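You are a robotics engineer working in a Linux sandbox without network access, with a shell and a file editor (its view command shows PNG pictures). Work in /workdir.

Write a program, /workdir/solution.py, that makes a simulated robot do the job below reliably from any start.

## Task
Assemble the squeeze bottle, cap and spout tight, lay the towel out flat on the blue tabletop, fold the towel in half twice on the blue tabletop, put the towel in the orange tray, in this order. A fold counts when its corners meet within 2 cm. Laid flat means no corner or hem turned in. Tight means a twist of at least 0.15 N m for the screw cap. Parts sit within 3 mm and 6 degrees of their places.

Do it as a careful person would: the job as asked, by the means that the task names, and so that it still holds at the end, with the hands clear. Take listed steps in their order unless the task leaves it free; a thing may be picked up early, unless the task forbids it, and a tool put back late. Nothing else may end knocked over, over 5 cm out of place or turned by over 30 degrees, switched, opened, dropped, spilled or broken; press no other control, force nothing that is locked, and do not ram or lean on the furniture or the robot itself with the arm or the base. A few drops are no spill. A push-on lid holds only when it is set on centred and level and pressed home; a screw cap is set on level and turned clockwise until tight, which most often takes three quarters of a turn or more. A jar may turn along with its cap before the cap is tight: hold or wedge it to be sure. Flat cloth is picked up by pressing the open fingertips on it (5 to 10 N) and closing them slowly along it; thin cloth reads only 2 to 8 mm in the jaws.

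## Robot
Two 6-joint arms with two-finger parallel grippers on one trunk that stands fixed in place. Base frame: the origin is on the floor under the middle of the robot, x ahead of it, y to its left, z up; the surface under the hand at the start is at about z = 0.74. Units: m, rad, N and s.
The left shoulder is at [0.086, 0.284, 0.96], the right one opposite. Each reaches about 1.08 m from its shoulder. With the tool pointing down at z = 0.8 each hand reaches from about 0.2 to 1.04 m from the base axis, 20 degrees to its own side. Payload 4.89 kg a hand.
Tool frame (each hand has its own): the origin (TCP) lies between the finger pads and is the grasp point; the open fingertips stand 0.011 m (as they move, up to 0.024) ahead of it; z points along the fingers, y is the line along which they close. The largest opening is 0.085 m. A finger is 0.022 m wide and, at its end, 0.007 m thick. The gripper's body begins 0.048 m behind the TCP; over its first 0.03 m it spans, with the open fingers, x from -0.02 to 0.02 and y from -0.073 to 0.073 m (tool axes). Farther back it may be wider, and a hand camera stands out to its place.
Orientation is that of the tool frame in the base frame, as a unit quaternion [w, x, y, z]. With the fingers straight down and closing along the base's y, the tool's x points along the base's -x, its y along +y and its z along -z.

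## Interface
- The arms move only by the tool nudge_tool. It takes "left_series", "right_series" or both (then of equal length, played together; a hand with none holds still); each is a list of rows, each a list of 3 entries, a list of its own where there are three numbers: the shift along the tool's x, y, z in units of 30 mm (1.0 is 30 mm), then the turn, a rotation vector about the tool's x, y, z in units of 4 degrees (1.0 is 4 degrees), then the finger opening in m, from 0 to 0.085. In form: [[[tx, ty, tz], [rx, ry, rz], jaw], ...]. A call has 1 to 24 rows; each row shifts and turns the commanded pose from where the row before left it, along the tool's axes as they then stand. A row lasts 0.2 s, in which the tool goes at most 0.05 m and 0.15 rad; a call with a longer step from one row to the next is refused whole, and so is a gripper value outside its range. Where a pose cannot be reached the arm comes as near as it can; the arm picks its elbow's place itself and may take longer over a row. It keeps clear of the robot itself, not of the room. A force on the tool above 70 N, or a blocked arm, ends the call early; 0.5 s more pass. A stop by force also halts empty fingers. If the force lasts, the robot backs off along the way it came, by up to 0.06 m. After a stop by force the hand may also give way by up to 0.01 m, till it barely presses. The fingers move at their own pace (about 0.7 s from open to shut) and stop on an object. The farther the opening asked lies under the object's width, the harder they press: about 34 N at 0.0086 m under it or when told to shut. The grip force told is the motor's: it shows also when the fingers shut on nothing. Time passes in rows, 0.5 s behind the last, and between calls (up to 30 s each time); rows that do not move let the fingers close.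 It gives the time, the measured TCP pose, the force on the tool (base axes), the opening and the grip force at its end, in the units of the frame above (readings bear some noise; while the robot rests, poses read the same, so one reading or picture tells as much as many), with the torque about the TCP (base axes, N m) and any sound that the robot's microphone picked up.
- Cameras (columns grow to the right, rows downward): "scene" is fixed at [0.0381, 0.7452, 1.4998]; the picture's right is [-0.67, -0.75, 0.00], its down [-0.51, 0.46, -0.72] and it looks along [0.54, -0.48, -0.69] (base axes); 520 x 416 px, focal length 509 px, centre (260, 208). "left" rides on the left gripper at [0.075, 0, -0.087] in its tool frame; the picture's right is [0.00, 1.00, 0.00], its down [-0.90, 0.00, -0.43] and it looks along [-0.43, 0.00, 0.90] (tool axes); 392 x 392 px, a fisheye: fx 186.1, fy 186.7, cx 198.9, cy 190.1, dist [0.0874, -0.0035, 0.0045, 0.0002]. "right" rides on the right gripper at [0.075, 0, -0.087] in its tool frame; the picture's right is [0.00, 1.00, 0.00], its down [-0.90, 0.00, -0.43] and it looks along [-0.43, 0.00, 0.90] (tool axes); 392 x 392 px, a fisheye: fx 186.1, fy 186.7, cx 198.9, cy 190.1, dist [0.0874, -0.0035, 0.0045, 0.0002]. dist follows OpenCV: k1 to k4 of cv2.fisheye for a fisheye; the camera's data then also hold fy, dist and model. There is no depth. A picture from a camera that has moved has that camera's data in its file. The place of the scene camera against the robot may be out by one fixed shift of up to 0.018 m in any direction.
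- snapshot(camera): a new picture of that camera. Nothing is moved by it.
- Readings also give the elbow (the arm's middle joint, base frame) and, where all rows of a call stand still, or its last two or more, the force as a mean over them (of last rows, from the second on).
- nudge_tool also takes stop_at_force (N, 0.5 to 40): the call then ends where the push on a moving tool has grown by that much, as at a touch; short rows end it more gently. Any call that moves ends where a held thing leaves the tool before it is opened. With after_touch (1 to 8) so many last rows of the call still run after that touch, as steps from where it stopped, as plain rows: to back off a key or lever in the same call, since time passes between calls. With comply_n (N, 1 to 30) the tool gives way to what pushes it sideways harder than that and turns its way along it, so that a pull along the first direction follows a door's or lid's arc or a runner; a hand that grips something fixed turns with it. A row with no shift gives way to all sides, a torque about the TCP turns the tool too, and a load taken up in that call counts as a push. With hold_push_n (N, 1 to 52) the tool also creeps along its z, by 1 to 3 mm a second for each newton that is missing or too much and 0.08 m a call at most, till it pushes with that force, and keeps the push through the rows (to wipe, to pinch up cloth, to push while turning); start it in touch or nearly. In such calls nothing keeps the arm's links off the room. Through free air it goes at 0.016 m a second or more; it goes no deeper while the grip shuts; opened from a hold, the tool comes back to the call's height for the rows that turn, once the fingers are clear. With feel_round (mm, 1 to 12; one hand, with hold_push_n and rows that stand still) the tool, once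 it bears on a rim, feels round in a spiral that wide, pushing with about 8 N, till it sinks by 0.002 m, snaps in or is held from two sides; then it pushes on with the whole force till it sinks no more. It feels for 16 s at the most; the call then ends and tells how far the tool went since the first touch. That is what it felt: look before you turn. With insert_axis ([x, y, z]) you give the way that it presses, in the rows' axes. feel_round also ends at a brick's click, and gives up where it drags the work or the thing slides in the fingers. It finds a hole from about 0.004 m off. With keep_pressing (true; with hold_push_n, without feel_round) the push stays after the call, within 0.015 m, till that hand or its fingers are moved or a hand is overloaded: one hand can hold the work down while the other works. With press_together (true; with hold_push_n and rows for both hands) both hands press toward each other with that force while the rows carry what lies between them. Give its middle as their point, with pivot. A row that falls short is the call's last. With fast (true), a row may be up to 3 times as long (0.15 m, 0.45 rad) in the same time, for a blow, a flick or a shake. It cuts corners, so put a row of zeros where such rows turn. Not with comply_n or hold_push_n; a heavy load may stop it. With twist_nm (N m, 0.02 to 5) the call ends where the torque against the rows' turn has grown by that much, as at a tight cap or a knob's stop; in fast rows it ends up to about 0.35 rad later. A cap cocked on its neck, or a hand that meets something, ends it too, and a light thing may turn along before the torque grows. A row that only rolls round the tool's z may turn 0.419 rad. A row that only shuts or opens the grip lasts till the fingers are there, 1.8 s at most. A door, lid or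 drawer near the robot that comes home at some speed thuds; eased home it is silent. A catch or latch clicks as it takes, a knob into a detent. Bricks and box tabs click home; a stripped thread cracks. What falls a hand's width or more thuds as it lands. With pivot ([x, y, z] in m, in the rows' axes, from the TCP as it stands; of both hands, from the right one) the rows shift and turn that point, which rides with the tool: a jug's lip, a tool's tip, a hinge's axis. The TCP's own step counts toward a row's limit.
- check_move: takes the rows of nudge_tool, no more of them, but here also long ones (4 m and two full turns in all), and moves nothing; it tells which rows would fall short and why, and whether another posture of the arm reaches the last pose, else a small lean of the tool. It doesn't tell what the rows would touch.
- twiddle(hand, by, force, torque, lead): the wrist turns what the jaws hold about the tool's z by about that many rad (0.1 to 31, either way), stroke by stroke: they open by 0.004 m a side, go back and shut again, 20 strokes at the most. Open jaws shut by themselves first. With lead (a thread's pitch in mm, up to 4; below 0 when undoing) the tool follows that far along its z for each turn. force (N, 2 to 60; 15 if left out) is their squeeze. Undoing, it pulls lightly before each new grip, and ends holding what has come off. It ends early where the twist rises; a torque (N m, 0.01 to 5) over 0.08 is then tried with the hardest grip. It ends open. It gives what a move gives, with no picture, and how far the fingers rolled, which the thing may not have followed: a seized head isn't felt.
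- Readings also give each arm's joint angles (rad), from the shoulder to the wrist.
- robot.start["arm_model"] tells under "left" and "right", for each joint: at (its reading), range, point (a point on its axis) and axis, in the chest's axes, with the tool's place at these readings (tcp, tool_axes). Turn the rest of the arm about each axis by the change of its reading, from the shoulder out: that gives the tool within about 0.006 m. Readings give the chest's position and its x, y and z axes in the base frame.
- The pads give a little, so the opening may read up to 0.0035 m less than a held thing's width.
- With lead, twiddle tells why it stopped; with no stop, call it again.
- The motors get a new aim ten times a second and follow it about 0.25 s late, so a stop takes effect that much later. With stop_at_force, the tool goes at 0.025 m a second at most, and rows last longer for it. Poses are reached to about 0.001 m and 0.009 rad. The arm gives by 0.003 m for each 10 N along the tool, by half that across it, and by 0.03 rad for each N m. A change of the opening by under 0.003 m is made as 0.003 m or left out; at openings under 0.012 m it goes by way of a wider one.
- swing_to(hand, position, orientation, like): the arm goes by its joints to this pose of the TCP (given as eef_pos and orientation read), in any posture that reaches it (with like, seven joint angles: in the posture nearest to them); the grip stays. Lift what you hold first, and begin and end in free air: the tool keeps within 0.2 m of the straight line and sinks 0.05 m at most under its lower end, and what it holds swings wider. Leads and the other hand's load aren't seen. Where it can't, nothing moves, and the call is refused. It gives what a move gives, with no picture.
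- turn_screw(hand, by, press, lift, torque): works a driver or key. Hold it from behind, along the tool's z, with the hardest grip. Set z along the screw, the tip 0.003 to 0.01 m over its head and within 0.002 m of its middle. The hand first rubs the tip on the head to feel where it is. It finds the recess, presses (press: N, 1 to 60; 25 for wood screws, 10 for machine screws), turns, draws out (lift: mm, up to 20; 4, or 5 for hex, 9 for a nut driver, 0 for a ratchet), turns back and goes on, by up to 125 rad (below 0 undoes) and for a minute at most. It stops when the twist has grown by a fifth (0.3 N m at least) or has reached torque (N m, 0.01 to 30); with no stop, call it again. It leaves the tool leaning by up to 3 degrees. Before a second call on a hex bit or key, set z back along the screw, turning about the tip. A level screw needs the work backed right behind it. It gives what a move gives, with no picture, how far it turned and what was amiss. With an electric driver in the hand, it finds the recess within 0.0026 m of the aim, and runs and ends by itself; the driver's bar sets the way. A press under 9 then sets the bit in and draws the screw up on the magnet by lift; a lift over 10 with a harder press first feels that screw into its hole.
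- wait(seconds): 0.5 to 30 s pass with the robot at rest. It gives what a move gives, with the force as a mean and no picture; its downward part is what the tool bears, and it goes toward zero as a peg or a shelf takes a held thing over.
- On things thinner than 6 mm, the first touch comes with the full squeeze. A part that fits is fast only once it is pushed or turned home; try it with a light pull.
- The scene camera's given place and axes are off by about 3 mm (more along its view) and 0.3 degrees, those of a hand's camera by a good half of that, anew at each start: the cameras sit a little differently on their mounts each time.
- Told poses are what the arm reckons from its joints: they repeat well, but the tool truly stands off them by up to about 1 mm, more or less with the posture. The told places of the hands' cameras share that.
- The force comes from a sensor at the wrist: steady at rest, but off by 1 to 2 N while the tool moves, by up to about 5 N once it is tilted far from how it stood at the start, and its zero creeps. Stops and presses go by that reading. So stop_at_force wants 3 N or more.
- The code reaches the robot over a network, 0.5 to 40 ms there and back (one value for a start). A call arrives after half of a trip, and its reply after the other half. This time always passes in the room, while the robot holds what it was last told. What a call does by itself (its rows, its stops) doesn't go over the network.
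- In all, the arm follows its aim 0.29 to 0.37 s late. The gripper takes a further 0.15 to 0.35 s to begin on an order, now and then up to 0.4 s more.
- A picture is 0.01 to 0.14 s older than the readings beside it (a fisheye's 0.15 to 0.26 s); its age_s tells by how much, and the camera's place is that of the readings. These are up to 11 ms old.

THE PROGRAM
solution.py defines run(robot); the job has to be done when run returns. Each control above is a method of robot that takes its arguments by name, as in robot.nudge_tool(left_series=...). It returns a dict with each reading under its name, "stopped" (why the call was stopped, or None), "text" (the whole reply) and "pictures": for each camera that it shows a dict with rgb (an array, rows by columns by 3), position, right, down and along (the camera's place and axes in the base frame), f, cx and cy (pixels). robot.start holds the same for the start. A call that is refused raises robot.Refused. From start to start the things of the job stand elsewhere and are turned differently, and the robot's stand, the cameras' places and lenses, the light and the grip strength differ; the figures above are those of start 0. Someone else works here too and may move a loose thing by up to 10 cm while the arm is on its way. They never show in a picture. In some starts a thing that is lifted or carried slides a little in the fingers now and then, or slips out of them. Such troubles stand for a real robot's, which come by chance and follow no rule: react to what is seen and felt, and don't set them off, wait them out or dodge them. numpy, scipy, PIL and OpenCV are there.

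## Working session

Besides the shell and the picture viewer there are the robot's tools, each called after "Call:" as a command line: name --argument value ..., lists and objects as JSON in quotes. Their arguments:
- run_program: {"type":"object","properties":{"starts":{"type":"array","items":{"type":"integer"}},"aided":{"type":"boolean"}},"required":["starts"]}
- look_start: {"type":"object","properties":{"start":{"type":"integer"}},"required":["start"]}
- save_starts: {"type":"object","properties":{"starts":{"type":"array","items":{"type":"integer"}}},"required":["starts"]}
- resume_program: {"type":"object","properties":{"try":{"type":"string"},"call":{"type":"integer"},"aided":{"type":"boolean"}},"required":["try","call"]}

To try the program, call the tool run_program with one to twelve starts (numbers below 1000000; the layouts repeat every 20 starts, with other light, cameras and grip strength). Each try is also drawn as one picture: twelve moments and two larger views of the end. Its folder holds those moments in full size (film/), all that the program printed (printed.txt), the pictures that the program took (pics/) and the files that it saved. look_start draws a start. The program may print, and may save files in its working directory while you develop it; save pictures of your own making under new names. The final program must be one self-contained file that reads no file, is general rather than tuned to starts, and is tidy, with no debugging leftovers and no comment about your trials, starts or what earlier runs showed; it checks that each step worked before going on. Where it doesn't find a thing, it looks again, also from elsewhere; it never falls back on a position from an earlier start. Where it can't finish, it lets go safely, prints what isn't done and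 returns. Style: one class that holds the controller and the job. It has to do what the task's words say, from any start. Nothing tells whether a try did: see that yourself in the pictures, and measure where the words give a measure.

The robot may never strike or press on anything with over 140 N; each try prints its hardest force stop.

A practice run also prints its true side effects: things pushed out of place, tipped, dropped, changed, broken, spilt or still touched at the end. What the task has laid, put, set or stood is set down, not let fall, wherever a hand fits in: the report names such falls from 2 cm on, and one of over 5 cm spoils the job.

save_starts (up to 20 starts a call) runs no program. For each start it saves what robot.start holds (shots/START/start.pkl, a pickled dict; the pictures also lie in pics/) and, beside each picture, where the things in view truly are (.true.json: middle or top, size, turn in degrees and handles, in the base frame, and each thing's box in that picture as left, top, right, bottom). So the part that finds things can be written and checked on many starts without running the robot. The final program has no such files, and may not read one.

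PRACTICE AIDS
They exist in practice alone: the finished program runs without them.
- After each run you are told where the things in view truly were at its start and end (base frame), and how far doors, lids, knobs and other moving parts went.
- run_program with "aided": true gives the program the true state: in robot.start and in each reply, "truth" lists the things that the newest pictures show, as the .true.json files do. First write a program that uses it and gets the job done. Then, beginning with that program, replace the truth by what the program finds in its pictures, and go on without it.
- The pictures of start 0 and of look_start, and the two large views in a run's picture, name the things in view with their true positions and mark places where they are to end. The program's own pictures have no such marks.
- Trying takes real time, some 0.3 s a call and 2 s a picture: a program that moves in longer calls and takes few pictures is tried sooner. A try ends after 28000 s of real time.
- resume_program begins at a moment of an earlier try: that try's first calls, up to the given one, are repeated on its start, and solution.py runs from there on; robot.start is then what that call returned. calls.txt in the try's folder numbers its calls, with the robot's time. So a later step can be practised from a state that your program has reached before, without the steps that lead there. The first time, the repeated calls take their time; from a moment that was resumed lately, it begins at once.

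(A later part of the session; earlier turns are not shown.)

```bash
cd /workdir; cat src/b_motion.py src/c_survey.py src/f_run.py
```

```text
class Job:
    """The controller of both arms and the steps of the job."""

    def __init__(self, robot):
        self.robot = robot
        self.now, self.heard = robot.start, []
        self.jaw = {h: OPEN if self.width(h) > 0.08 else 0.0 for h in HANDS}
        self.mount = {h: np.zeros(3) for h in HANDS}
        self.map = self.edge = self.pictures = None
        self.places, self.leads, self.surveys = {}, {}, 0
        self.held = self.origin = self.foot = self.lean = self.upright = None
        self.spot = self.parts = self.nozzle = None
        self.steadied = self.tight = self.snapped = self.ironed = False
        self.held_end = 1
        self.misses = self.passes = self.short_passes = self.slack = 0
        self.doubled = self.last_loose = None
        self.done = [False] * 4

    # ---- readings and motion ----

    def call(self, name, **arguments):
        try:
            reply = getattr(self.robot, name)(**arguments)
        except self.robot.Refused as error:
            raise Failed(str(error)) from error
        if "left_eef_pos" in reply:
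            self.now = reply
        self.heard += [line for line in reply["text"].splitlines() if line.startswith("heard")]
        return reply

    def pos(self, hand):
        return np.array(self.now[hand + "_eef_pos"], float)

    def axes(self, hand):
        return Rotation.from_quat(np.roll(self.now[hand + "_orientation"], -1)).as_matrix()

    def width(self, hand):
        return self.now[hand + "_grip_width"]

    def force(self, hand):
        return np.array(self.now[hand + "_force"], float)

    def picture(self, hand):
        pic = dict(self.call("snapshot", camera=hand)["pictures"][hand], open=self.width(hand) > 0.08)
        pic["position"] = pic["position"] + self.axes(hand) @ self.mount[hand]
        return pic

    def rows(self, hand, poses):
        """The rows that lead from the hand's present pose through (position, axes, jaw) poses."""
        p, r = self.pos(hand), self.axes(hand)
        rows = []
        for q, s, jaw in poses:
            turn = Rotation.from_matrix(r.T @ s).as_rotvec() / np.radians(4)
            rows.append([(r.T @ (q - p) / 0.03).tolist(), turn.tolist(), float(jaw)])
            p, r = q, s
        return rows

    def sampled(self, stations, step, turn):
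        """Stations ({hand: (position, axes, jaw)}, any of them None to keep it) cut into rows' worth of poses."""
        last = {h: (self.pos(h), self.axes(h), self.jaw[h]) for h in HANDS if any(h in s for s in stations)}
        poses = []
        for station in stations:
            goal = {h: tuple(old if new is None else np.asarray(new, float)
                             for old, new in zip(last[h], (*station.get(h, ()), None, None, None))) for h in last}
            spin = {h: [Rotation.from_matrix(pose[h][1] @ down().T).as_rotvec() for pose in (last, goal)] for h in last}
            length = max(max(norm(goal[h][0] - last[h][0]) / step, norm(spin[h][1] - spin[h][0]) / turn) for h in last)
            count = max(1, int(np.ceil(length - 1e-6)))
            for t in np.arange(1, count + 1) / count:
                poses.append({h: ((1 - t) * last[h][0] + t * goal[h][0],
                                  Rotation.from_rotvec((1 - t) * spin[h][0] + t * spin[h][1]).as_matrix() @ down(),
                                  goal[h][2]) for h in last})
            last = goal
        return poses

    def play(self, series, **options):
        """Run {hand: rows}. True if a touch or twist that was asked for ended it; any other stop is an error."""
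        stopped = self.call("nudge_tool", **{h + "_series": rows for h, rows in series.items()}, **options)["stopped"]
        self.jaw.update({h: rows[-1][2] for h, rows in series.items()})
        if stopped and "asked" not in stopped:
            raise Failed(stopped)
        return bool(stopped)

    def miss(self, station):
        return max(max(norm(self.pos(h) - p), 0.05 * Rotation.from_matrix(self.axes(h).T @ r).magnitude())
                   for h, (p, r, _) in station.items())

    def move(self, *stations, step=0.04, turn=0.115, rest=0, within=0.005, **options):
        """Go through the stations in straight lines. True if a touch that was asked for ended it."""
        poses = self.sampled(stations, step, turn)
        poses += poses[-1:] * rest
        for first in range(0, len(poses), 24):
            part = poses[first:first + 24]
            if self.play({h: self.rows(h, [p[h] for p in part]) for h in part[0]}, **options):
                return True
            if self.miss(part[-1]) > within:
                self.call("wait", seconds=0.5)
            if self.miss(part[-1]) > 0.03:
                raise Failed("a pose is out of reach")
        if self.miss(poses[-1]) > within:
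            mend = self.sampled(poses[-1:] * 2, step, turn)[:24]
            if self.play({h: self.rows(h, [p[h] for p in mend]) for h in mend[0]}, **options):
                return True
            if self.miss(poses[-1]) > 0.012:
                raise Failed("a pose is out of reach")
        return False

    def go(self, hand, position=None, axes=None, jaw=None, **options):
        return self.move({hand: (position, axes, jaw)}, **options)

    def shift(self, hand, by, **options):
        return self.go(hand, self.pos(hand) + by, **options)

    def stand(self, hand, jaws, **options):
        """Rows that only set the fingers."""
        return self.play({hand: [[[0, 0, 0], [0, 0, 0], float(w)] for w in jaws]}, **options)

    def lower(self, hand, z, force=4, step=0.003):
        """Go straight down to z at most. True if the hand met something."""
        return self.go(hand, at(self.pos(hand), z), step=step, stop_at_force=force)

    def can_reach(self, *stations):
        """Whether the arms get through the stations in straight lines."""
        series = {h + "_series": self.rows(h, [(*s[h][:2], self.jaw[h]) for s in stations]) for h in stations[0]}
        return "fall short" not in self.call("check_move", **series)["text"]

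    def rise(self, height, hands=HANDS):
        low = {h: (within_reach(h, at(self.pos(h), height)),) for h in hands if self.pos(h)[2] < height - 0.005}
        if low:
            self.move(low, step=0.03)

    def hanging(self):
        """How much higher the left hand must keep for what hangs from it."""
        return 0.06 if self.held == "tube" else 0.0

    def travel(self, hand, position, axes, jaw=None, height=TRAVEL, **options):
        """Go up, across and down to a pose."""
        level = max(height + self.hanging(), position[2])
        self.move({hand: (within_reach(hand, at(self.pos(hand), max(level, self.pos(hand)[2]))),)},
                  {hand: (within_reach(hand, at(position, level)), axes, jaw)}, {hand: (position,)}, rest=1, **options)

    def parked(self, hand):
        return np.array([0.40, SIDE[hand] * 0.52, TABLE + 0.30]), down(), OPEN

    # ---- the table as a whole ----

    def survey(self):
        """Look over the table from high up, each time from other places: its top, its front edge, the tray and where the parts may be."""
        hands = ["left"] if self.steadied else HANDS
        back, out = ((0.0, 0.0), (0.07, 0.12), (0.035, 0.06))[self.surveys % 3]
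        self.surveys += 1
        self.rise(TABLE + 0.30, hands)
        self.pictures = []
        for x, y in ((0.52, 0.44), (0.76, 0.54), (0.72, 0.22)):
            self.move({h: (np.array([x - back, SIDE[h] * (y + out), TABLE + 0.35]), down(), None if self.held and h == "left" else OPEN)
                       for h in hands}, rest=1)
            self.pictures += [self.picture(h) for h in hands]
        if "right" in hands:
            self.go("right", *self.parked("right"))
            self.places["tray"] = self.find_tray(self.pictures) or self.places.get("tray")
        self.read_table(self.pictures)

    def read_table(self, pics):
        views = [whole_view(pic) for pic in pics]
        view = views[0]
        bare = opened(np.any([v.blue for v in views], axis=0), 3)
        bare = blob(bare, bare)
        x, y = view.xy[..., 0], view.xy[..., 1]
        edge = float(np.median(np.where(bare, x, 9.0).min(0)[bare.any(0)]))
        top = (x > edge + 0.008) & (y > y[bare].min() + 0.015) & (y < y[bare].max() - 0.015)
        view.things = opened(top & ~bare, 3)
        red = np.sum([v.red & ~grown(v.orange, 7) for v in views], axis=0) > 1
        view.towel = blob(opened(view.things & (x < edge + 0.43) & ~np.any([v.cap | v.orange for v in views], axis=0), 9), opened(red, 3))
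        self.map, self.edge = view, edge
        small = top & (band_mean(view, opened(view.things, 0.11 / view.cell), 0.0, 0.03) < 0.75)
        near = np.linalg.norm(view.xy - ARM_BASE["left"], axis=-1) < 0.92
        view.open = top & near & (band_mean(view, bare, 0.035, 0.05) > 0.25)
        small &= near
        around = small * band_mean(view, bare, 0.025, 0.055)
        uncapped = self.agreed(pics, COLLAR, "cap", 0.02) < 0.01
        self.leads = {"tube": [], "cap": peaks(view, self.agreed(pics, LOOSE_CAP, "cap", 0.014) * around.clip(0) ** 0.5, 0.15),
                      "spout": peaks(view, self.agreed(pics, COLLAR, "yellow", 0.007) * around * uncapped, 0.03)}
        coarse = SimpleNamespace(xy=view.xy[::2, ::2])
        likeness, seen = np.array([bottle_likeness(pic, coarse.xy) for pic in pics]).swapaxes(0, 1)
        covered = small & (band_mean(view, view.things, 0.0, 0.02) > 0.8)
        alone = covered * band_mean(view, bare, 0.04, 0.06).clip(0) ** 0.5
        self.leads["bottle"] = peaks(coarse, (likeness * seen).sum(0) / (seen.sum(0) + 0.5) * alone[::2, ::2], 0.25)

    def agreed(self, pics, z, colour, radius):
        """The share of a colour round each place at height z, as the pictures that show the place agree on it."""
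        views = [whole_view(pic, z) for pic in pics]
        shares = np.array([band_mean(v, getattr(v, colour), 0.0, radius) for v in views])
        return (shares.clip(0) ** 0.5).sum(0) ** 2 / (np.sum([v.seen for v in views], axis=0) + 0.5) ** 2

    def find_tray(self, pics):
        """The middle of the tray and the direction of its long side, or None."""
        views = [whole_view(pic, TABLE + 0.035) for pic in pics]
        votes = np.sum([v.orange for v in views], axis=0)
        against = np.sum([v.blue for v in views], axis=0)
        mask = opened((votes > 0) & (against == 0), 5)
        mask = blob(mask, mask)
        middle, axis, length, width = fit_box(views[0].xy[mask]) if mask.any() else (None, None, 0, 0)
        if width < 0.18:
            return None
        return SimpleNamespace(middle=middle, axis=axis * np.sign(axis[0]), length=length, width=width, height=0.035)

    def locate_tray(self):
        """Look at the tray where it was last seen, as it may have been moved; else look over the table."""
        for _ in range(5):
            old = self.places.get("tray")
            self.places["tray"] = new = old and self.find_tray([self.look_down(old.middle)])
            if new is None:
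                self.survey()
            elif norm(new.middle - old.middle) < 0.02:
                return
        raise Lost("the tray is not in sight")

    def lane(self):
        """The y of the strip beside the tray where the towel is worked on."""
        tray = self.places["tray"]
        rim = tray.middle[1] + (abs(tray.axis[0]) * tray.width + abs(tray.axis[1]) * tray.length) / 2
        return rim + TOWEL_LONG / 2 + 0.022

    def room(self, *ignored):
        """The distance of each place from the nearest thing, leaving out what lies in the (middle, radius) discs."""
        things = self.map.things.copy()
        for middle, radius in ignored:
            things[np.linalg.norm(self.map.xy - middle, axis=-1) < radius] = False
        return clearance(self.map, things)

    def mark(self, middle, radius, taken):
        self.map.things[np.linalg.norm(self.map.xy - middle, axis=-1) < radius] = taken

    def roomy_axes(self, spot, radius):
        """Downward axes that keep the fingers and the camera clear of whatever stands round a spot."""
        room = self.room((spot, radius))

        def cost(yaw):
            clear = sample(self.map, room, spot + HAND @ turned(UP, yaw)[:2, :2].T)
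            return ((0.04 - clear).clip(0) ** 2).sum() + 2e-5 * abs(yaw)

        return down(min((wrist_yaw(spot, yaw) for yaw in np.radians(np.arange(-135, 136, 15))), key=cost))

    def side_axes(self, position, lean):
        """Axes for the left hand that lean that far with the camera on top, from a side where the wrist has room."""
        room = self.room((position[:2], 0.06))

        def cost(angle):
            behind = position[:2] - np.outer(np.arange(0.06, 0.34, 0.03), toward(angle))
            return (0.07 - sample(self.map, room, behind)).clip(0).sum() + 0.1 * abs(angle + 2.3)

        for angle in sorted(np.radians(np.arange(-195, -74, 15)), key=cost):
            axes = leaned(down(angle + np.pi), toward(angle), lean)
            if self.can_reach(*[{"left": (position + height * UP, axes)} for height in (0.15, 0.0)]):
                return axes
        raise Failed("the hand can't come from the side")

    def free_spot(self):
        """A place with room all round, in easy reach of the left hand."""
        spots = np.array([self.in_lane(depth) + y * LEFT for depth in np.arange(0.1, 0.33, 0.02) for y in np.arange(-0.1, 0.61, 0.02)])
        strain = np.abs(np.linalg.norm(spots - ARM_BASE["left"], axis=1) - 0.55)
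        return spots[(sample(self.map, self.room(), spots).clip(0, 0.15) - strain.clip(0.18) - 0.05 * strain).argmax()]

    def work_spot(self, bottle):
        """A place for the bottle well beside the towel's lane, with room for both hands; where it stands, if that will do."""
        room = self.room((bottle, 0.05))
        spots = [self.in_lane(depth) + y * LEFT for depth in np.arange(0.06, 0.27, 0.01) for y in np.arange(0.40, 0.51, 0.01)]

        def cost(spot):
            depth, aside = spot - self.in_lane(0.0)
            behind = spot - np.outer([0.08, 0.12, 0.16], unit(spot - ARM_BASE["right"]))
            return (30 * max(0.0, 0.11 - sample(self.map, room, spot)) + 3 * (0.04 - sample(self.map, room, behind)).clip(0).sum()
                    + 30 * max(0.0, norm(spot - ARM_BASE["right"]) - 1.03) + 30 * max(0.0, 0.39 - aside) + 0.5 * aside
                    + 1.5 * abs(depth - 0.16) + 0.2 * (spot is not bottle))

        return min([bottle, *spots], key=cost)

    def low_way(self, start, end):
        """A point to go by so that the bottle, carried low, passes clear of other things; or None."""
        room = self.room((start, 0.05))
        for aside in sorted(np.arange(-0.16, 0.17, 0.02), key=abs):
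            via = (start + end) / 2 + aside * across(unit(end - start))
            way = np.vstack([np.linspace(start, via, 30), np.linspace(via, end, 30)])
            if via[0] > self.edge + 0.06 and sample(self.map, room, way).min() > 0.042:
                return via
        return None



    # ---- the whole job ----

    def run(self):
        steps = ("assembling the bottle", "laying the towel out", "folding the towel", "putting the towel in the tray")
        try:
            self.survey()
            if self.places["tray"] is None:
                self.locate_tray()
            self.do_bottle()
            self.do_towel()
        except (Failed, Lost) as error:
            print("Stopped:", error)
        try:
            if self.done[0]:
                self.set_down()
            else:
                self.clear_hands()
            self.rise(TABLE + 0.30)
        except Failed as error:
            print("Could not withdraw:", error)
        missing = [step for step, done in zip(steps, self.done) if not done]
        print("Not done: " + ", ".join(missing) if missing else "The job is done.")


def run(robot):
    Job(robot).run()
```

```bash
cd /workdir; cat src/d_bottle.py
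```

```text
    # ---- finding the bottle and its parts ----

    def look_at(self, name, guess, lying):
        """Look closely near a guess with the left hand. The part as it stands there (or lies, if that may be), or None."""
        hand = "left"
        if name == "spout" and not lying:
            self.travel(hand, within_reach(hand, at(guess, TRAVEL - 0.04) - [0, 0.075, 0]), down(-np.pi / 2))
        else:
            height = TRAVEL + self.hanging() + 0.008 * (name == "bottle") - 0.035 * (name == "cap" and not lying)
            self.travel(hand, within_reach(hand, at(guess, height) + [0.015 + self.hanging() / 4, 0, 0]), down())
        pics, place = [self.picture(hand)], None
        if lying or name in ("tube", "cap"):
            self.shift(hand, at(-0.06 * LEFT, 0), rest=2)
            pics.append(self.picture(hand))
        if name == "bottle":
            place, self.parts = find_top(pics[0], guess) or (None, self.parts)
        elif name == "cap":
            place = find_raised(pics, guess, LOOSE_CAP, CAP_HOLE)
        elif not lying and name == "tube":
            place = find_raised(pics, guess, LOOSE_TUBE, BORE)
        elif not lying:
            place, self.nozzle = find_spout(pics[0], guess, 0.05) or (None, self.nozzle)
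        if place is not None:
            return SimpleNamespace(place=place, up=None)
        return find_lying(pics, LYING[name], guess) if lying else None

    def pinpoint(self, name, guess, lying=False):
        """The part, looked at again until it is where the camera was aimed; or None."""
        for _ in range(4):
            found = self.look_at(name, guess, lying)
            if found is None or norm(found.place - guess) < 0.006:
                return found
            guess = found.place
        return None

    def guesses(self, name):
        """The places to look for a part, and whether it may lie there. The tube stands behind the spout in the holder."""
        for lead in self.leads["spout"] if name == "tube" else ():
            spout = self.pinpoint("spout", lead)
            if spout is not None:
                self.leads["spout"] = [spout.place]
                yield spout.place - 0.046 * toward(self.nozzle), False
        yield from ((lead, False) for lead in self.leads[name])
        if not self.held:
            yield from ((lead, True) for lead in likely_places(self.pictures, LYING[name], self.map.open) + self.leads[name])

    def find(self, name, guess=None):
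        """Find a part where it was last seen, else look over the table again, in the end with the towel moved."""
        for attempt in range(5):
            for lead, lying in chain([(guess, True)] if guess is not None and not attempt else [], self.guesses(name)):
                found = self.pinpoint(name, lead, lying)
                if found is not None:
                    self.leads[name] = [found.place] if found.up is None else []
                    return found
            if self.steadied or (self.held and attempt):
                raise Failed(f"the {name} is not where it was")
            if attempt == 2:
                self.fetch(self.find_towel(self.in_lane(0.22)))
            self.survey()
        raise Lost(f"the {name} is not in sight")

    def standing_bottle(self, parts):
        """The place of the bottle, which has to stand with so many parts on it."""
        found = self.find("bottle")
        if found.up is not None or self.parts != parts:
            raise Failed("the bottle is not as it was")
        return found.place

    def calibrate(self, neck):
        """Find how the left camera truly sits, from views of the bottle's mouth with the wrist turned."""
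        hand, lines, seen = "left", [], []
        for yaw, ahead in ((np.pi / 2, 0.0), (0.0, 0.075), (-np.pi / 2, 0.0)):
            self.go(hand, at(neck, NECK + 0.09) - ahead * down(yaw)[:, 0], down(yaw), rest=2)
            pic = self.picture(hand)
            place = find_mark(pic, neck, NECK, MOUTH, 0.01)
            if place is None:
                return
            slope = (place - pic["position"][:2]) / (pic["position"][2] - NECK)
            lines.append(np.hstack([np.eye(2), -np.column_stack([np.eye(2), slope]) @ self.axes(hand)]))
            seen.append(place)
        solution = np.linalg.lstsq(np.vstack(lines), np.concatenate(seen), rcond=None)[0]
        if norm(solution[2:]) < 0.008:
            self.mount[hand] = self.mount[hand] + solution[2:]
            self.leads["bottle"] = [solution[:2]]

    # ---- handling them ----

    def grasp(self, name, position, axes, size, squeeze=0.0, gap=0.018, within=0.003):
        """Come down on a part of that size with the left hand and shut the fingers on it."""
        hand = "left"
        self.travel(hand, position + 0.04 * UP, axes, size + gap, height=min(TRAVEL, self.pos(hand)[2]), within=0.0006)
        if self.lower(hand, position[2], step=0.005):
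            raise Failed(f"the fingers met something on the way to the {name}")
        self.go(hand, position, axes, within=0.0005)
        free = self.force(hand)
        self.stand(hand, [size + gap / 3, squeeze, squeeze])
        if self.width(hand) < squeeze + 0.0015 or abs(self.width(hand) - size) > within or norm(self.force(hand) - free) > 10:
            raise Failed(f"the {name} is not fairly in the fingers")
        self.held, self.origin = name, (position, axes)

    def release(self):
        hand = "left"
        self.held = self.origin = None
        self.stand(hand, [min(OPEN, self.width(hand) + 0.016)] * 2)
        self.shift(hand, -0.05 * self.axes(hand)[:, 2], step=0.025, within=1)
        self.rise(TRAVEL, [hand])

    def take(self, name, found):
        """Pick a part up as it stands or lies. Note where its foot is in the hand, and what lean of the tool sets it upright."""
        hand = "left"
        if found.up is None:
            grip, foot, size, squeeze = STANDING[name]
            axes = down(wrist_yaw(found.place, self.nozzle)) if name == "spout" else down()
            if name not in ("tube", "spout"):
                axes = self.roomy_axes(found.place, 0.025 if name == "cap" else 0.05)
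            self.grasp(name, at(found.place, grip), axes, size, squeeze)
            self.foot, self.lean = np.array([0.0, 0.0, grip - foot]), 0.0
        else:
            part = LYING[name]
            axes, grip = leaned(down(heading(-found.up)), found.up, part.lean), at(found.place, TABLE + found.base + part.rest)
            self.grasp(name, grip - part.ahead * axes[:, 2], axes, part.size, part.squeeze, gap=0.012)
            foot = grip - part.foot * at(found.up * np.cos(part.slope), np.sin(part.slope))
            self.foot, self.lean = axes.T @ (foot - self.origin[0]), part.lean + np.pi / 2 - part.slope
        self.shift(hand, (0.15 if name == "tube" else 0.014) * UP, step=0.015 if name == "tube" else 0.004)

    def put_aside(self, z, yaw=0.0):
        """Set what the left hand holds down on a free place, with the TCP at z. That place."""
        spot = self.free_spot()
        self.travel("left", at(spot, z + 0.013), down(wrist_yaw(spot, yaw)))
        self.lower("left", z - 0.002, force=3)
        self.release()
        return spot

    def uncover(self, place):
        """Draw the towel away from a place that it comes close to. Whether there was any need."""
        towel = self.map.towel
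        inner = self.map.xy[clearance(self.map, ~towel) > 0.028]
        if not len(inner) or sample(self.map, clearance(self.map, towel), place) > 0.032:
            return False
        spot = inner[np.abs(np.linalg.norm(inner - place, axis=1) - 0.055).argmin()]
        way = unit(unit(spot - place) + unit(inner.mean(0) - place))
        self.wipe({"left": (at(spot, TABLE + TIPS), down(wrist_yaw(spot, heading(-way))))}, {"left": 0.07 * way})
        self.survey()
        return True

    def find_free(self, name, guess=None):
        """Find a part. One that is hemmed in, or awkwardly turned, is first carried to a free place."""
        found = self.find(name, guess)
        low = name == "cap" or (name != "bottle" and found.up is not None)
        if low and self.uncover(found.place):
            found = self.find(name, found.place)
        crowded = low and norm(found.place - self.spot) < 0.1
        if crowded:
            self.free_bottle()
            self.survey()
            self.move_bottle(self.free_spot())
            found = self.find(name, found.place)
            self.mark(self.spot, 0.05, True)
        if found.up is None and crowded:
            self.take(name, found)
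            guess = self.put_aside(STANDING[name][0])
        elif found.up is not None and (crowded or awkward(found, LYING[name].size)):
            middle, yaw, width = clearest_grip(found)
            squeeze = np.clip(width - 0.012, 0.0, LYING[name].squeeze)
            self.grasp(name, at(middle, TABLE + found.base + TIPS + 0.002), down(yaw), width, squeeze, gap=0.01, within=1)
            spot = self.put_aside(TABLE + TIPS + 0.002, wrap(yaw - heading(-found.up)))
            guess = spot + (self.axes("left") @ down(yaw).T)[:2, :2] @ (found.place - middle)
        else:
            return found
        if crowded:
            self.mark(found.place, 0.03, False)
            self.move_bottle(self.spot)
        return self.find(name, guess)

    def aim(self, place, z, **options):
        """Bring the foot of the held part, upright, to a place."""
        return self.go("left", at(place, z) - self.upright @ self.foot, self.upright, **options)

    def foot_height(self):
        return (self.pos("left") + self.axes("left") @ self.foot)[2]

    def poise(self, place, z):
        """Turn the held part upright in free air, and bring its foot to that height over a place."""
        self.upright = down()
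        if self.lean:
            self.rise(TRAVEL, ["left"])
            self.upright = self.side_axes(at(place, z + norm(self.foot)), self.lean)
            self.aim(place, max(z + 0.06, TABLE + 0.17), turn=0.09)
        self.aim(place, z, step=0.025, within=0.0005, rest=1)

    def sink(self, z, force=4, step=0.002):
        """Lower the held part till its foot is at z at most. True if it met something."""
        return self.lower("left", self.pos("left")[2] + z - self.foot_height(), force, step)

    def feel_in(self):
        """Feel for the hole under the held part."""
        self.stand("left", [self.jaw["left"]] * 4, hold_push_n=8, feel_round=4, insert_axis=(self.upright.T @ -UP).tolist())

    def set_upright(self, name):
        """Tip a fallen bottle or cap over, a quarter turn at a time and always the same way, till it stands."""
        found = self.find_free(name)
        spot = self.free_spot()
        for _ in range(4):
            if found.up is None:
                return found
            self.take(name, found)
            self.poise(spot, TABLE + 0.012)
            self.sink(TABLE - 0.006, force=3)
            self.release()
            found = self.find(name, spot)
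            if found.up is not None and name == "cap":
                found.up = unit(self.upright[:2, 2])
        raise Failed(f"the {name} does not stand")

    def steady_bottle(self, parts):
        """Hold the bottle from the side with the right hand. The place where it then stands."""
        if not self.steadied:
            bottle = self.standing_bottle(parts)
            way = unit(bottle - ARM_BASE["right"])
            axes = leaned(down(heading(way)), way, np.radians(60))
            grip = at(bottle, TABLE + 0.06) - 0.008 * axes[:, 2]
            self.steadied = True
            self.move({"right": (grip + at(-0.07 * way, 0.15), axes, OPEN)}, {"right": (grip + at(-0.07 * way, 0),)}, rest=1)
            if self.go("right", grip, step=0.005, stop_at_force=4):
                raise Failed("the holding hand met something")
            self.stand("right", [0.07, 0.06, 0.05, 0.05])
            if self.width("right") < 0.051:
                raise Failed("the bottle is not in the holding hand")
        return self.standing_bottle(parts)

    def free_bottle(self):
        if self.steadied:
            back = self.pos("right") - 0.07 * at(unit(self.axes("right")[:2, 2]), 0)
            self.stand("right", [max(0.06, self.jaw["right"]), OPEN, OPEN])
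            self.move({"right": (back,)}, {"right": (at(back, TABLE + 0.21),)}, step=0.02)
            self.go("right", *self.parked("right"))
            self.steadied = False

    def clear_hands(self):
        """Put back what the left hand still holds, and take both hands off the work."""
        if self.origin and self.width("left") > 0.002:
            position, axes = self.origin
            self.travel("left", position + (0.02 + 0.7 * self.hanging()) * UP, axes)
            self.lower("left", position[2], force=3)
        self.release()
        self.free_bottle()

    # ---- assembling the bottle ----

    def move_bottle(self, spot):
        """Carry the bottle to a spot, by its neck or its tight cap."""
        hand, found = "left", self.find("bottle")
        if found.up is not None:
            raise Failed("the bottle has fallen over")
        if norm(spot - found.place) < 0.01:
            return
        via = self.low_way(found.place, spot)
        self.take("capped bottle" if self.parts == 2 else "bottle", found)
        way, height = ([found.place, spot], 0.15) if via is None else ([via, spot], 0.014)
        self.move(*[{hand: (at(p, TABLE + height + self.foot[2]),)} for p in way], {hand: (at(spot, TABLE + 0.012 + self.foot[2]),)}, step=0.025, rest=1)
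        self.sink(TABLE - 0.006, force=3, step=0.003)
        self.release()
        self.mark(found.place, 0.05, False)
        self.mark(spot, 0.035, True)
        self.leads["bottle"] = [spot]

    def fit_tube(self):
        if not self.mount["left"].any():
            self.calibrate(self.leads["bottle"][0])
        self.take("tube", self.find_free("tube"))
        neck = self.standing_bottle(0)
        self.poise(neck, NECK + 0.011)
        if self.aim(neck, NECK - 0.094, step=0.005, stop_at_force=3):
            raise Failed("the tube has missed the neck")
        self.aim(neck, NECK - 0.099, within=0.0005)
        self.sink(NECK - 0.121)
        if self.foot_height() > NECK - 0.11:
            self.feel_in()
        self.release()

    def fit_cap(self):
        hand, found = "left", self.set_upright("cap")
        self.take("cap", found)
        self.mark(found.place, 0.025, False)
        neck = self.steady_bottle(1)
        self.poise(neck, NECK + 0.01)
        self.sink(NECK - 0.018)
        self.origin = None
        self.stand(hand, [0.0] * 4, hold_push_n=6)
        self.play({hand: [[[0, 0, 0], [0, 0, 2.0], 0.0]] * 8}, hold_push_n=6, twist_nm=0.3)
        self.screw_cap(neck)

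    def screw_cap(self, neck):
        """Turn the held cap till the twist rises, and make sure that it has gone all the way down."""
        replies = (self.call("twiddle", hand="left", by=24, force=15, torque=0.25, lead=3)["text"] for _ in range(3))
        firm = any("torque asked" in text or "too hard" in text for text in replies)
        self.release()
        self.tight = firm and self.cap_is_down(neck)

    def cap_is_down(self, neck):
        """Whether the cap's top, felt with shut fingertips, is where a tight cap has it."""
        self.travel("left", at(neck, TIGHT_CAP + TIPS + 0.025), down(), 0.0)
        self.lower("left", TIGHT_CAP + TIPS - 0.006, step=0.002)
        top = self.pos("left")[2] - TIPS
        self.rise(TRAVEL, ["left"])
        return abs(top - TIGHT_CAP) < 0.003

    def mend_cap(self):
        """Tighten a cap that is down on its thread; take any other off, for a fresh start."""
        hand, neck = "left", self.steady_bottle(2)
        seated = self.cap_is_down(neck)
        self.grasp("cap", at(neck, TIGHT_CAP + 0.011), down(), STANDING["cap"][2])
        self.origin = None
        if seated:
            return self.screw_cap(neck)
        if self.shift(hand, 0.02 * UP, step=0.002, stop_at_force=5):
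            self.call("twiddle", hand=hand, by=-15, force=30, lead=-3)
            raise Failed("the cap is cocked")
        self.free_bottle()
        self.leads["cap"] = [self.put_aside(STANDING["cap"][0] - 0.005)]

    def fit_spout(self):
        hand, found = "left", self.find_free("spout")
        if found.up is None:
            axis = toward(self.nozzle)
            self.places["holder"] = SimpleNamespace(middle=found.place - 0.023 * axis, axis=axis, length=0.084, width=0.052, height=HOLDER)
        self.take("spout", found)
        self.poise(self.steady_bottle(2), TIGHT_CAP + 0.009)
        self.sink(TIGHT_CAP - 0.015)
        for feel in (False, True):
            if feel:
                self.feel_in()
            self.heard = []
            self.sink(TIGHT_CAP - 0.022, force=18, step=0.0012)
            self.shift(hand, 0.002 * UP, step=0.002, within=1)
            if "snap" in str(self.heard) or self.shift(hand, 0.012 * UP, step=0.001, stop_at_force=4):
                self.snapped = True
                self.release()
                return self.free_bottle()
        raise Failed("the spout has not snapped in")

    def do_bottle(self):
        """Look at the bottle, take the step that it is ready for, and look again."""
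        for _ in range(20):
            try:
                found = self.find("bottle")
                if found.up is not None:
                    self.set_upright("bottle")
                    self.survey()
                elif self.parts == 3:
                    self.done[0] = self.snapped
                    break
                elif self.parts == 2 and not self.tight:
                    self.mend_cap()
                elif self.spot is None or norm(found.place - self.spot) > 0.025:
                    self.spot = self.work_spot(found.place)
                    self.move_bottle(self.spot)
                else:
                    (self.fit_tube, self.fit_cap, self.fit_spout)[self.parts]()
            except Failed as error:
                self.note("mishap", error)
                self.clear_hands()
                self.survey()
        if not self.done[0]:
            raise Failed("the bottle does not come together")
```

```bash
cd /workdir; ls dev; cat dev/over.py dev/u2.py dev/u3.py dev/f2.py dev/fsum.sh
```

```text
base.py
bt.py
data.py
e1.py
e2.py
e3.py
e4.py
e5.py
e6.py
e7.py
f1.py
f2.py
fsum.sh
mk.sh
mont.py
old
over.py
sum.sh
tcheck.py
tcheck2.py
tcheck3.py
tcheck4.py
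tcheck5.py
tcorner.py
tflat.py
tfold.py
tfold2.py
tgain.py
tlib.py
tlying.py
tpinch.py
tpinch2.py
tset.py
tshoulder.py
tspot.py
tspots.py
tstripe.py
tsum.sh
tsurvey.py
ttop.py
ttowel.py
tw.py
u1.py
u2.py
u3.py
v1.py
v2.py
w1.py
w2.py
w3.py
w4.py
w5.py
wsum.sh
x1.py
x2.py
x3.py
x4.py
x5.py
x6.py
x7.py
y1.py
y10.py
y11.py
y12.py
y2.py
y3.py
y4.py
y5.py
y6.py
y7.py
y8.py
y9.py
z1.py
z2.py
z3.py


import pickle, sys, time, traceback
LOG = open("log.txt", "w")
NAMES = {"bottle": "squeeze bottle", "tube": "dip tube", "cap": "screw cap", "spout": "spout", "seated tube": "dip tube", "tight cap": "screw cap"}


def log(*a):
    print(*[np.round(x, 4).tolist() if isinstance(x, (np.ndarray, float)) else x for x in a], file=LOG, flush=True)


class Dev(Job):
    n = 0
    truth = {}
    calls = 0
    last = {}

    def call(self, name, **a):
        r = super().call(name, **a)
        self.calls += 1
        for t in r.get("truth") or []:
            self.truth[t["name"]] = t
        if name not in ("snapshot", "check_move"):
            extra = [l for l in r["text"].split("\n") if not l.startswith(("left_", "right_", "time", "chest", "left joints", "right joints", "truth", "stops so"))]
            print(self.calls, name, "t=%.1f" % r["time"], {k: v for k, v in a.items() if "series" not in k},
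                  *["| %s %s F%s T%s w%.4f" % (h[0], r[h + "_eef_pos"], r[h + "_force"], r[h + "_wrist_torque"], r[h + "_grip_width"]) for h in HANDS if h + "_series" in a or a.get("hand") == h or name == "wait"],
                  extra, file=open("trace.txt", "a"))
            for l in extra:
                if l.startswith("heard"): log("  ", self.calls, l)
        return r

    def picture(self, hand):
        pic = super().picture(hand)
        pickle.dump(dict(pic=pic, truth=dict(self.truth), hand=hand, pos=self.pos(hand), axes=self.axes(hand), edge=self.edge), open("p%03d.pkl" % self.calls, "wb"))
        for n in ("squeeze bottle", "dip tube", "screw cap", "spout", "dip tube holder"):
            t = self.truth.get(n)
            if t:
                c = np.array(t["centre"]); old = self.last.get(n)
                if old is not None and (norm(c - old[0]) > 0.0018 or abs(t["tilt"] - old[1]) > 1):
                    rel = self.axes("left").T @ (c - self.pos("left"))
                    log("     ", self.calls, n, c, "tilt", t["tilt"], *(("inhand", (rel * 1000).round(1)) if norm(rel) < 0.09 and self.width("left") < 0.04 else ()))
                    old = None
                if old is None: self.last[n] = (c, t["tilt"])
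        return pic

    def note(self, *a):
        log("  ", self.calls, *a)

    def find(self, name, *a, **k):
        f = super().find(name, *a, **k)
        t = self.truth.get(NAMES[name])
        if f.up is not None:
            log(" lying", self.calls, name, f.place, round(np.degrees(heading(f.up))), "base", f.base, "score", float(f.score), t and (t["centre"], t["tilt"]))
        elif t:
            c = np.array(t["centre"][:2]); y = np.radians(t["yaw"])
            if name == "spout": c = c - 0.0085 * np.array([np.cos(y), np.sin(y)])
            log(" locate", self.calls, name, self.parts if name == "bottle" else "", "err", ((f.place - c) * 1000).round(1))
        return f

    def cap_is_down(self, place):
        z = super().cap_is_down(place); log("  cap down", z); return z

    def feel_in(self):
        z = self.foot_height(); super().feel_in()
        log("  feel", self.calls, z, self.foot_height(), [l for l in self.now["text"].split("\n") if not l.startswith(("left", "right", "time", "chest", "truth"))])

    def side_axes(self, *a):
        r = super().side_axes(*a); log("  side", round(np.degrees(heading(r[:2, 2])))); return r

    def survey(self, *a, **k):
        super().survey(*a, **k)
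        log(" survey", self.calls, "edge", self.edge, "tray", self.places["tray"].middle, {k: np.round(v, 3).tolist() for k, v in self.leads.items()})
        cv2.imwrite("things%03d.png" % self.calls, self.map.things.astype(np.uint8) * 255)

    def calibrate(self, *a):
        super().calibrate(*a)
        log(" mount", self.mount["left"] * 1000)

    def draw(self, view, name, pts=(), rim=None, text="", crop=None, corners=True):
        o = view.rgb[..., ::-1].copy()
        px = lambda p: (int((view.xy[0, 0, 1] - p[1]) / view.cell), int((view.xy[0, 0, 0] - p[0]) / view.cell))
        if rim is not None:
            for p in rim[::4]: o[px(p)[1], px(p)[0]] = (0, 255, 255)
        for p in pts: cv2.drawMarker(o, px(p), (255, 0, 0), cv2.MARKER_CROSS, 12, 1)
        if "towel" in self.truth and corners:
            for p in self.truth["towel"]["own_corners"]: cv2.circle(o, px(p), 4, (0, 200, 0), 1)
        if crop: o = o[crop[0]:-crop[0], crop[1]:-crop[1]].copy()
        cv2.putText(o, text, (130, 14), 0, 0.45, (0, 255, 255))
        cv2.imwrite(name + ".png", o)


class Stop(Exception):
    pass


class U(Tw):
    cap = 330

    def find_towel(self, expected):
        t = super().find_towel(expected)
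        if self.now["time"] - self.robot.start["time"] > self.cap: raise Stop("cap")
        return t

    def iron(self, towel):
        self.cap = max(self.cap, self.now["time"] + 40)
        super().iron(towel)

    def fold_lengthwise(self, towel):
        self.cap = self.now["time"] + 75
        super().fold_lengthwise(towel)

    def fold_across(self, towel):
        self.cap = self.now["time"] + 75
        super().fold_across(towel)

    def put_in_tray(self, towel):
        self.cap = 0
        super().put_in_tray(towel)


def run(robot):
    j = U(robot); j.setup()
    def f():
        j.do_towel()
        log("END", j.now["time"])
    guarded(j, f)


import os
START = int(os.path.basename(os.getcwd()).split("start")[1])


class Stop(Exception):
    pass


class U(Tw):
    cap = 340
    watch = False

    def find_towel(self, expected):
        t = super().find_towel(expected)
        if self.now["time"] - self.robot.start["time"] > self.cap: raise Stop("cap")
        return t

    def iron(self, towel):
        self.cap = max(self.cap, self.now["time"] + 40)
        super().iron(towel)

    def report(self, tag, hands=HANDS):
        self.shot(tag)
        c = np.array(self.truth["towel"]["own_corners"])
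        tips = np.mean([self.pos(h) + TIPS * self.axes(h)[:, 2] for h in hands], axis=0)
        left = unit((self.pos("left") - self.pos("right"))[:2]) if len(hands) == 2 else LEFT
        log("  R", tag, " ".join("[%d %d %d]" % (1000 * x[:2] @ -across(left), 1000 * x[:2] @ left, 1000 * x[2]) for x in c - tips), *[self.width(h) for h in hands])

    def fold_lengthwise(self, towel):
        self.cap = self.now["time"] + 75
        super().fold_lengthwise(towel)

    def fold_across(self, towel):
        self.cap = self.now["time"] + 85
        push = (9, 5)[START // 20 % 2]
        half, length, sense = 0.059, TOWEL_LONG / 2 - 0.022, 1 if self.lane() < 0.01 else -1
        log("  V push", push, "sense", sense)
        middle = np.mean(list(towel.corners.values()), axis=0) + 0.004 * towel.far
        lines = [toward(np.pi / 2 + a) for a in np.linspace(heading(towel.far) - sense * np.pi / 2, 0.0, 7)]
        self.move(self.pair(middle, LEFT, 0.2, 0.15), self.pair(middle, lines[0], 0.1, 0.12))
        self.pinch(self.pair(middle, lines[0], half, 0.0), 0.048, push, least=0.003)
        self.report("pinch")
        self.move(*[self.pair(p, line, half, length + 0.04) for p, line in zip(np.linspace(middle, self.in_lane(0.04), 7), lines)], step=0.015, turn=0.08)
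        self.report("up")
        stations = [self.pair(self.in_lane(depth), LEFT, half, height, pitch) for depth, aside, height, pitch in draping_path(0.235, length)]
        self.move(stations[0], step=0.025, rest=4)
        self.move(*stations[1:3], step=0.014)
        self.report("edge")
        self.move(*stations[3:], step=0.014)
        self.report("end")
        self.let_go(HANDS, (1, 0), 0.03)
        self.report("free")
        self.move(self.pair(self.in_lane(0.2), LEFT, 0.12, 0.15))

    def move(self, *stations, **k):
        r = super().move(*stations, **k)
        if self.watch and k.get("step") in (0.018, 0.012, 0.01): self.report("carry", ["right"])
        return r

    def put_in_tray(self, towel):
        self.cap = 0
        self.watch = True
        super().put_in_tray(towel)
        self.watch = False


def run(robot):
    j = U(robot); j.setup()
    def f():
        j.do_towel()
        log("END", j.now["time"])
    guarded(j, f)


class Stop(Exception):
    pass


class F1(Tw):
    cap = 1400

    def find_towel(self, expected):
        t = super().find_towel(expected)
        if self.now["time"] - self.robot.start["time"] > self.cap: raise Stop("cap")
        return t

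    def survey(self):
        if self.now["time"] - self.robot.start["time"] > self.cap: raise Stop("cap")
        super().survey()

    def do_bottle(self):
        super().do_bottle()
        log("BOTTLE", self.calls, self.now["time"], self.done, self.tight, [(self.truth[n]["centre"], self.truth[n]["tilt"]) for n in ("squeeze bottle", "dip tube", "screw cap", "spout") if n in self.truth])

    def fold_across(self, towel):
        log("  sense", 1 if self.lane() < 0.01 else -1)
        self.cap = max(self.cap, self.now["time"] + 110)
        super().fold_across(towel)


def run(robot):
    j = F1(robot)
    def f():
        j.run()
        log("END", j.now["time"], j.done)
    guarded(j, f)
#!/bin/bash
# one compact block a start: bottle mishaps, then one line a look at the towel
for d in runs/$1_start${2:-*}; do echo "== ${d##*start}"; sed '/^BOTTLE/,$d' $d/log.txt | grep -E 'mishap|lying|feel|False|EXC' | cut -c1-130; sed -n '/^BOTTLE/,$p' $d/log.txt | grep -vE '^ *(locate|mount|survey)|tilt' | sed -E 's/np.float64//g; s/\[0\.[67][0-9]*, 0\.[67][0-9]*, 0\.[67][0-9]*, 0\.[67][0-9]*\]//; s/^ +[0-9]* ?//; s/folds None.*/-/; s/0\.00([0-9]+)/.\1/g; s/pinched /p/; s/ None//; s/\[.guarded.*//; s/ \[\] */ /; s/^(BOTTLE [0-9]+ [0-9.]+).*/\1/; s/ \[\[.*\]\]$//; s/hang /h/; s/slack (-?0\.[0-9]{0,3})[0-9]*/s\1/; s/, /,/g; s/True/T/g; s/False/F/g' | tr '\n' ';' | sed 's/;see /\n/g' | cut -c1-200; echo; done
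```

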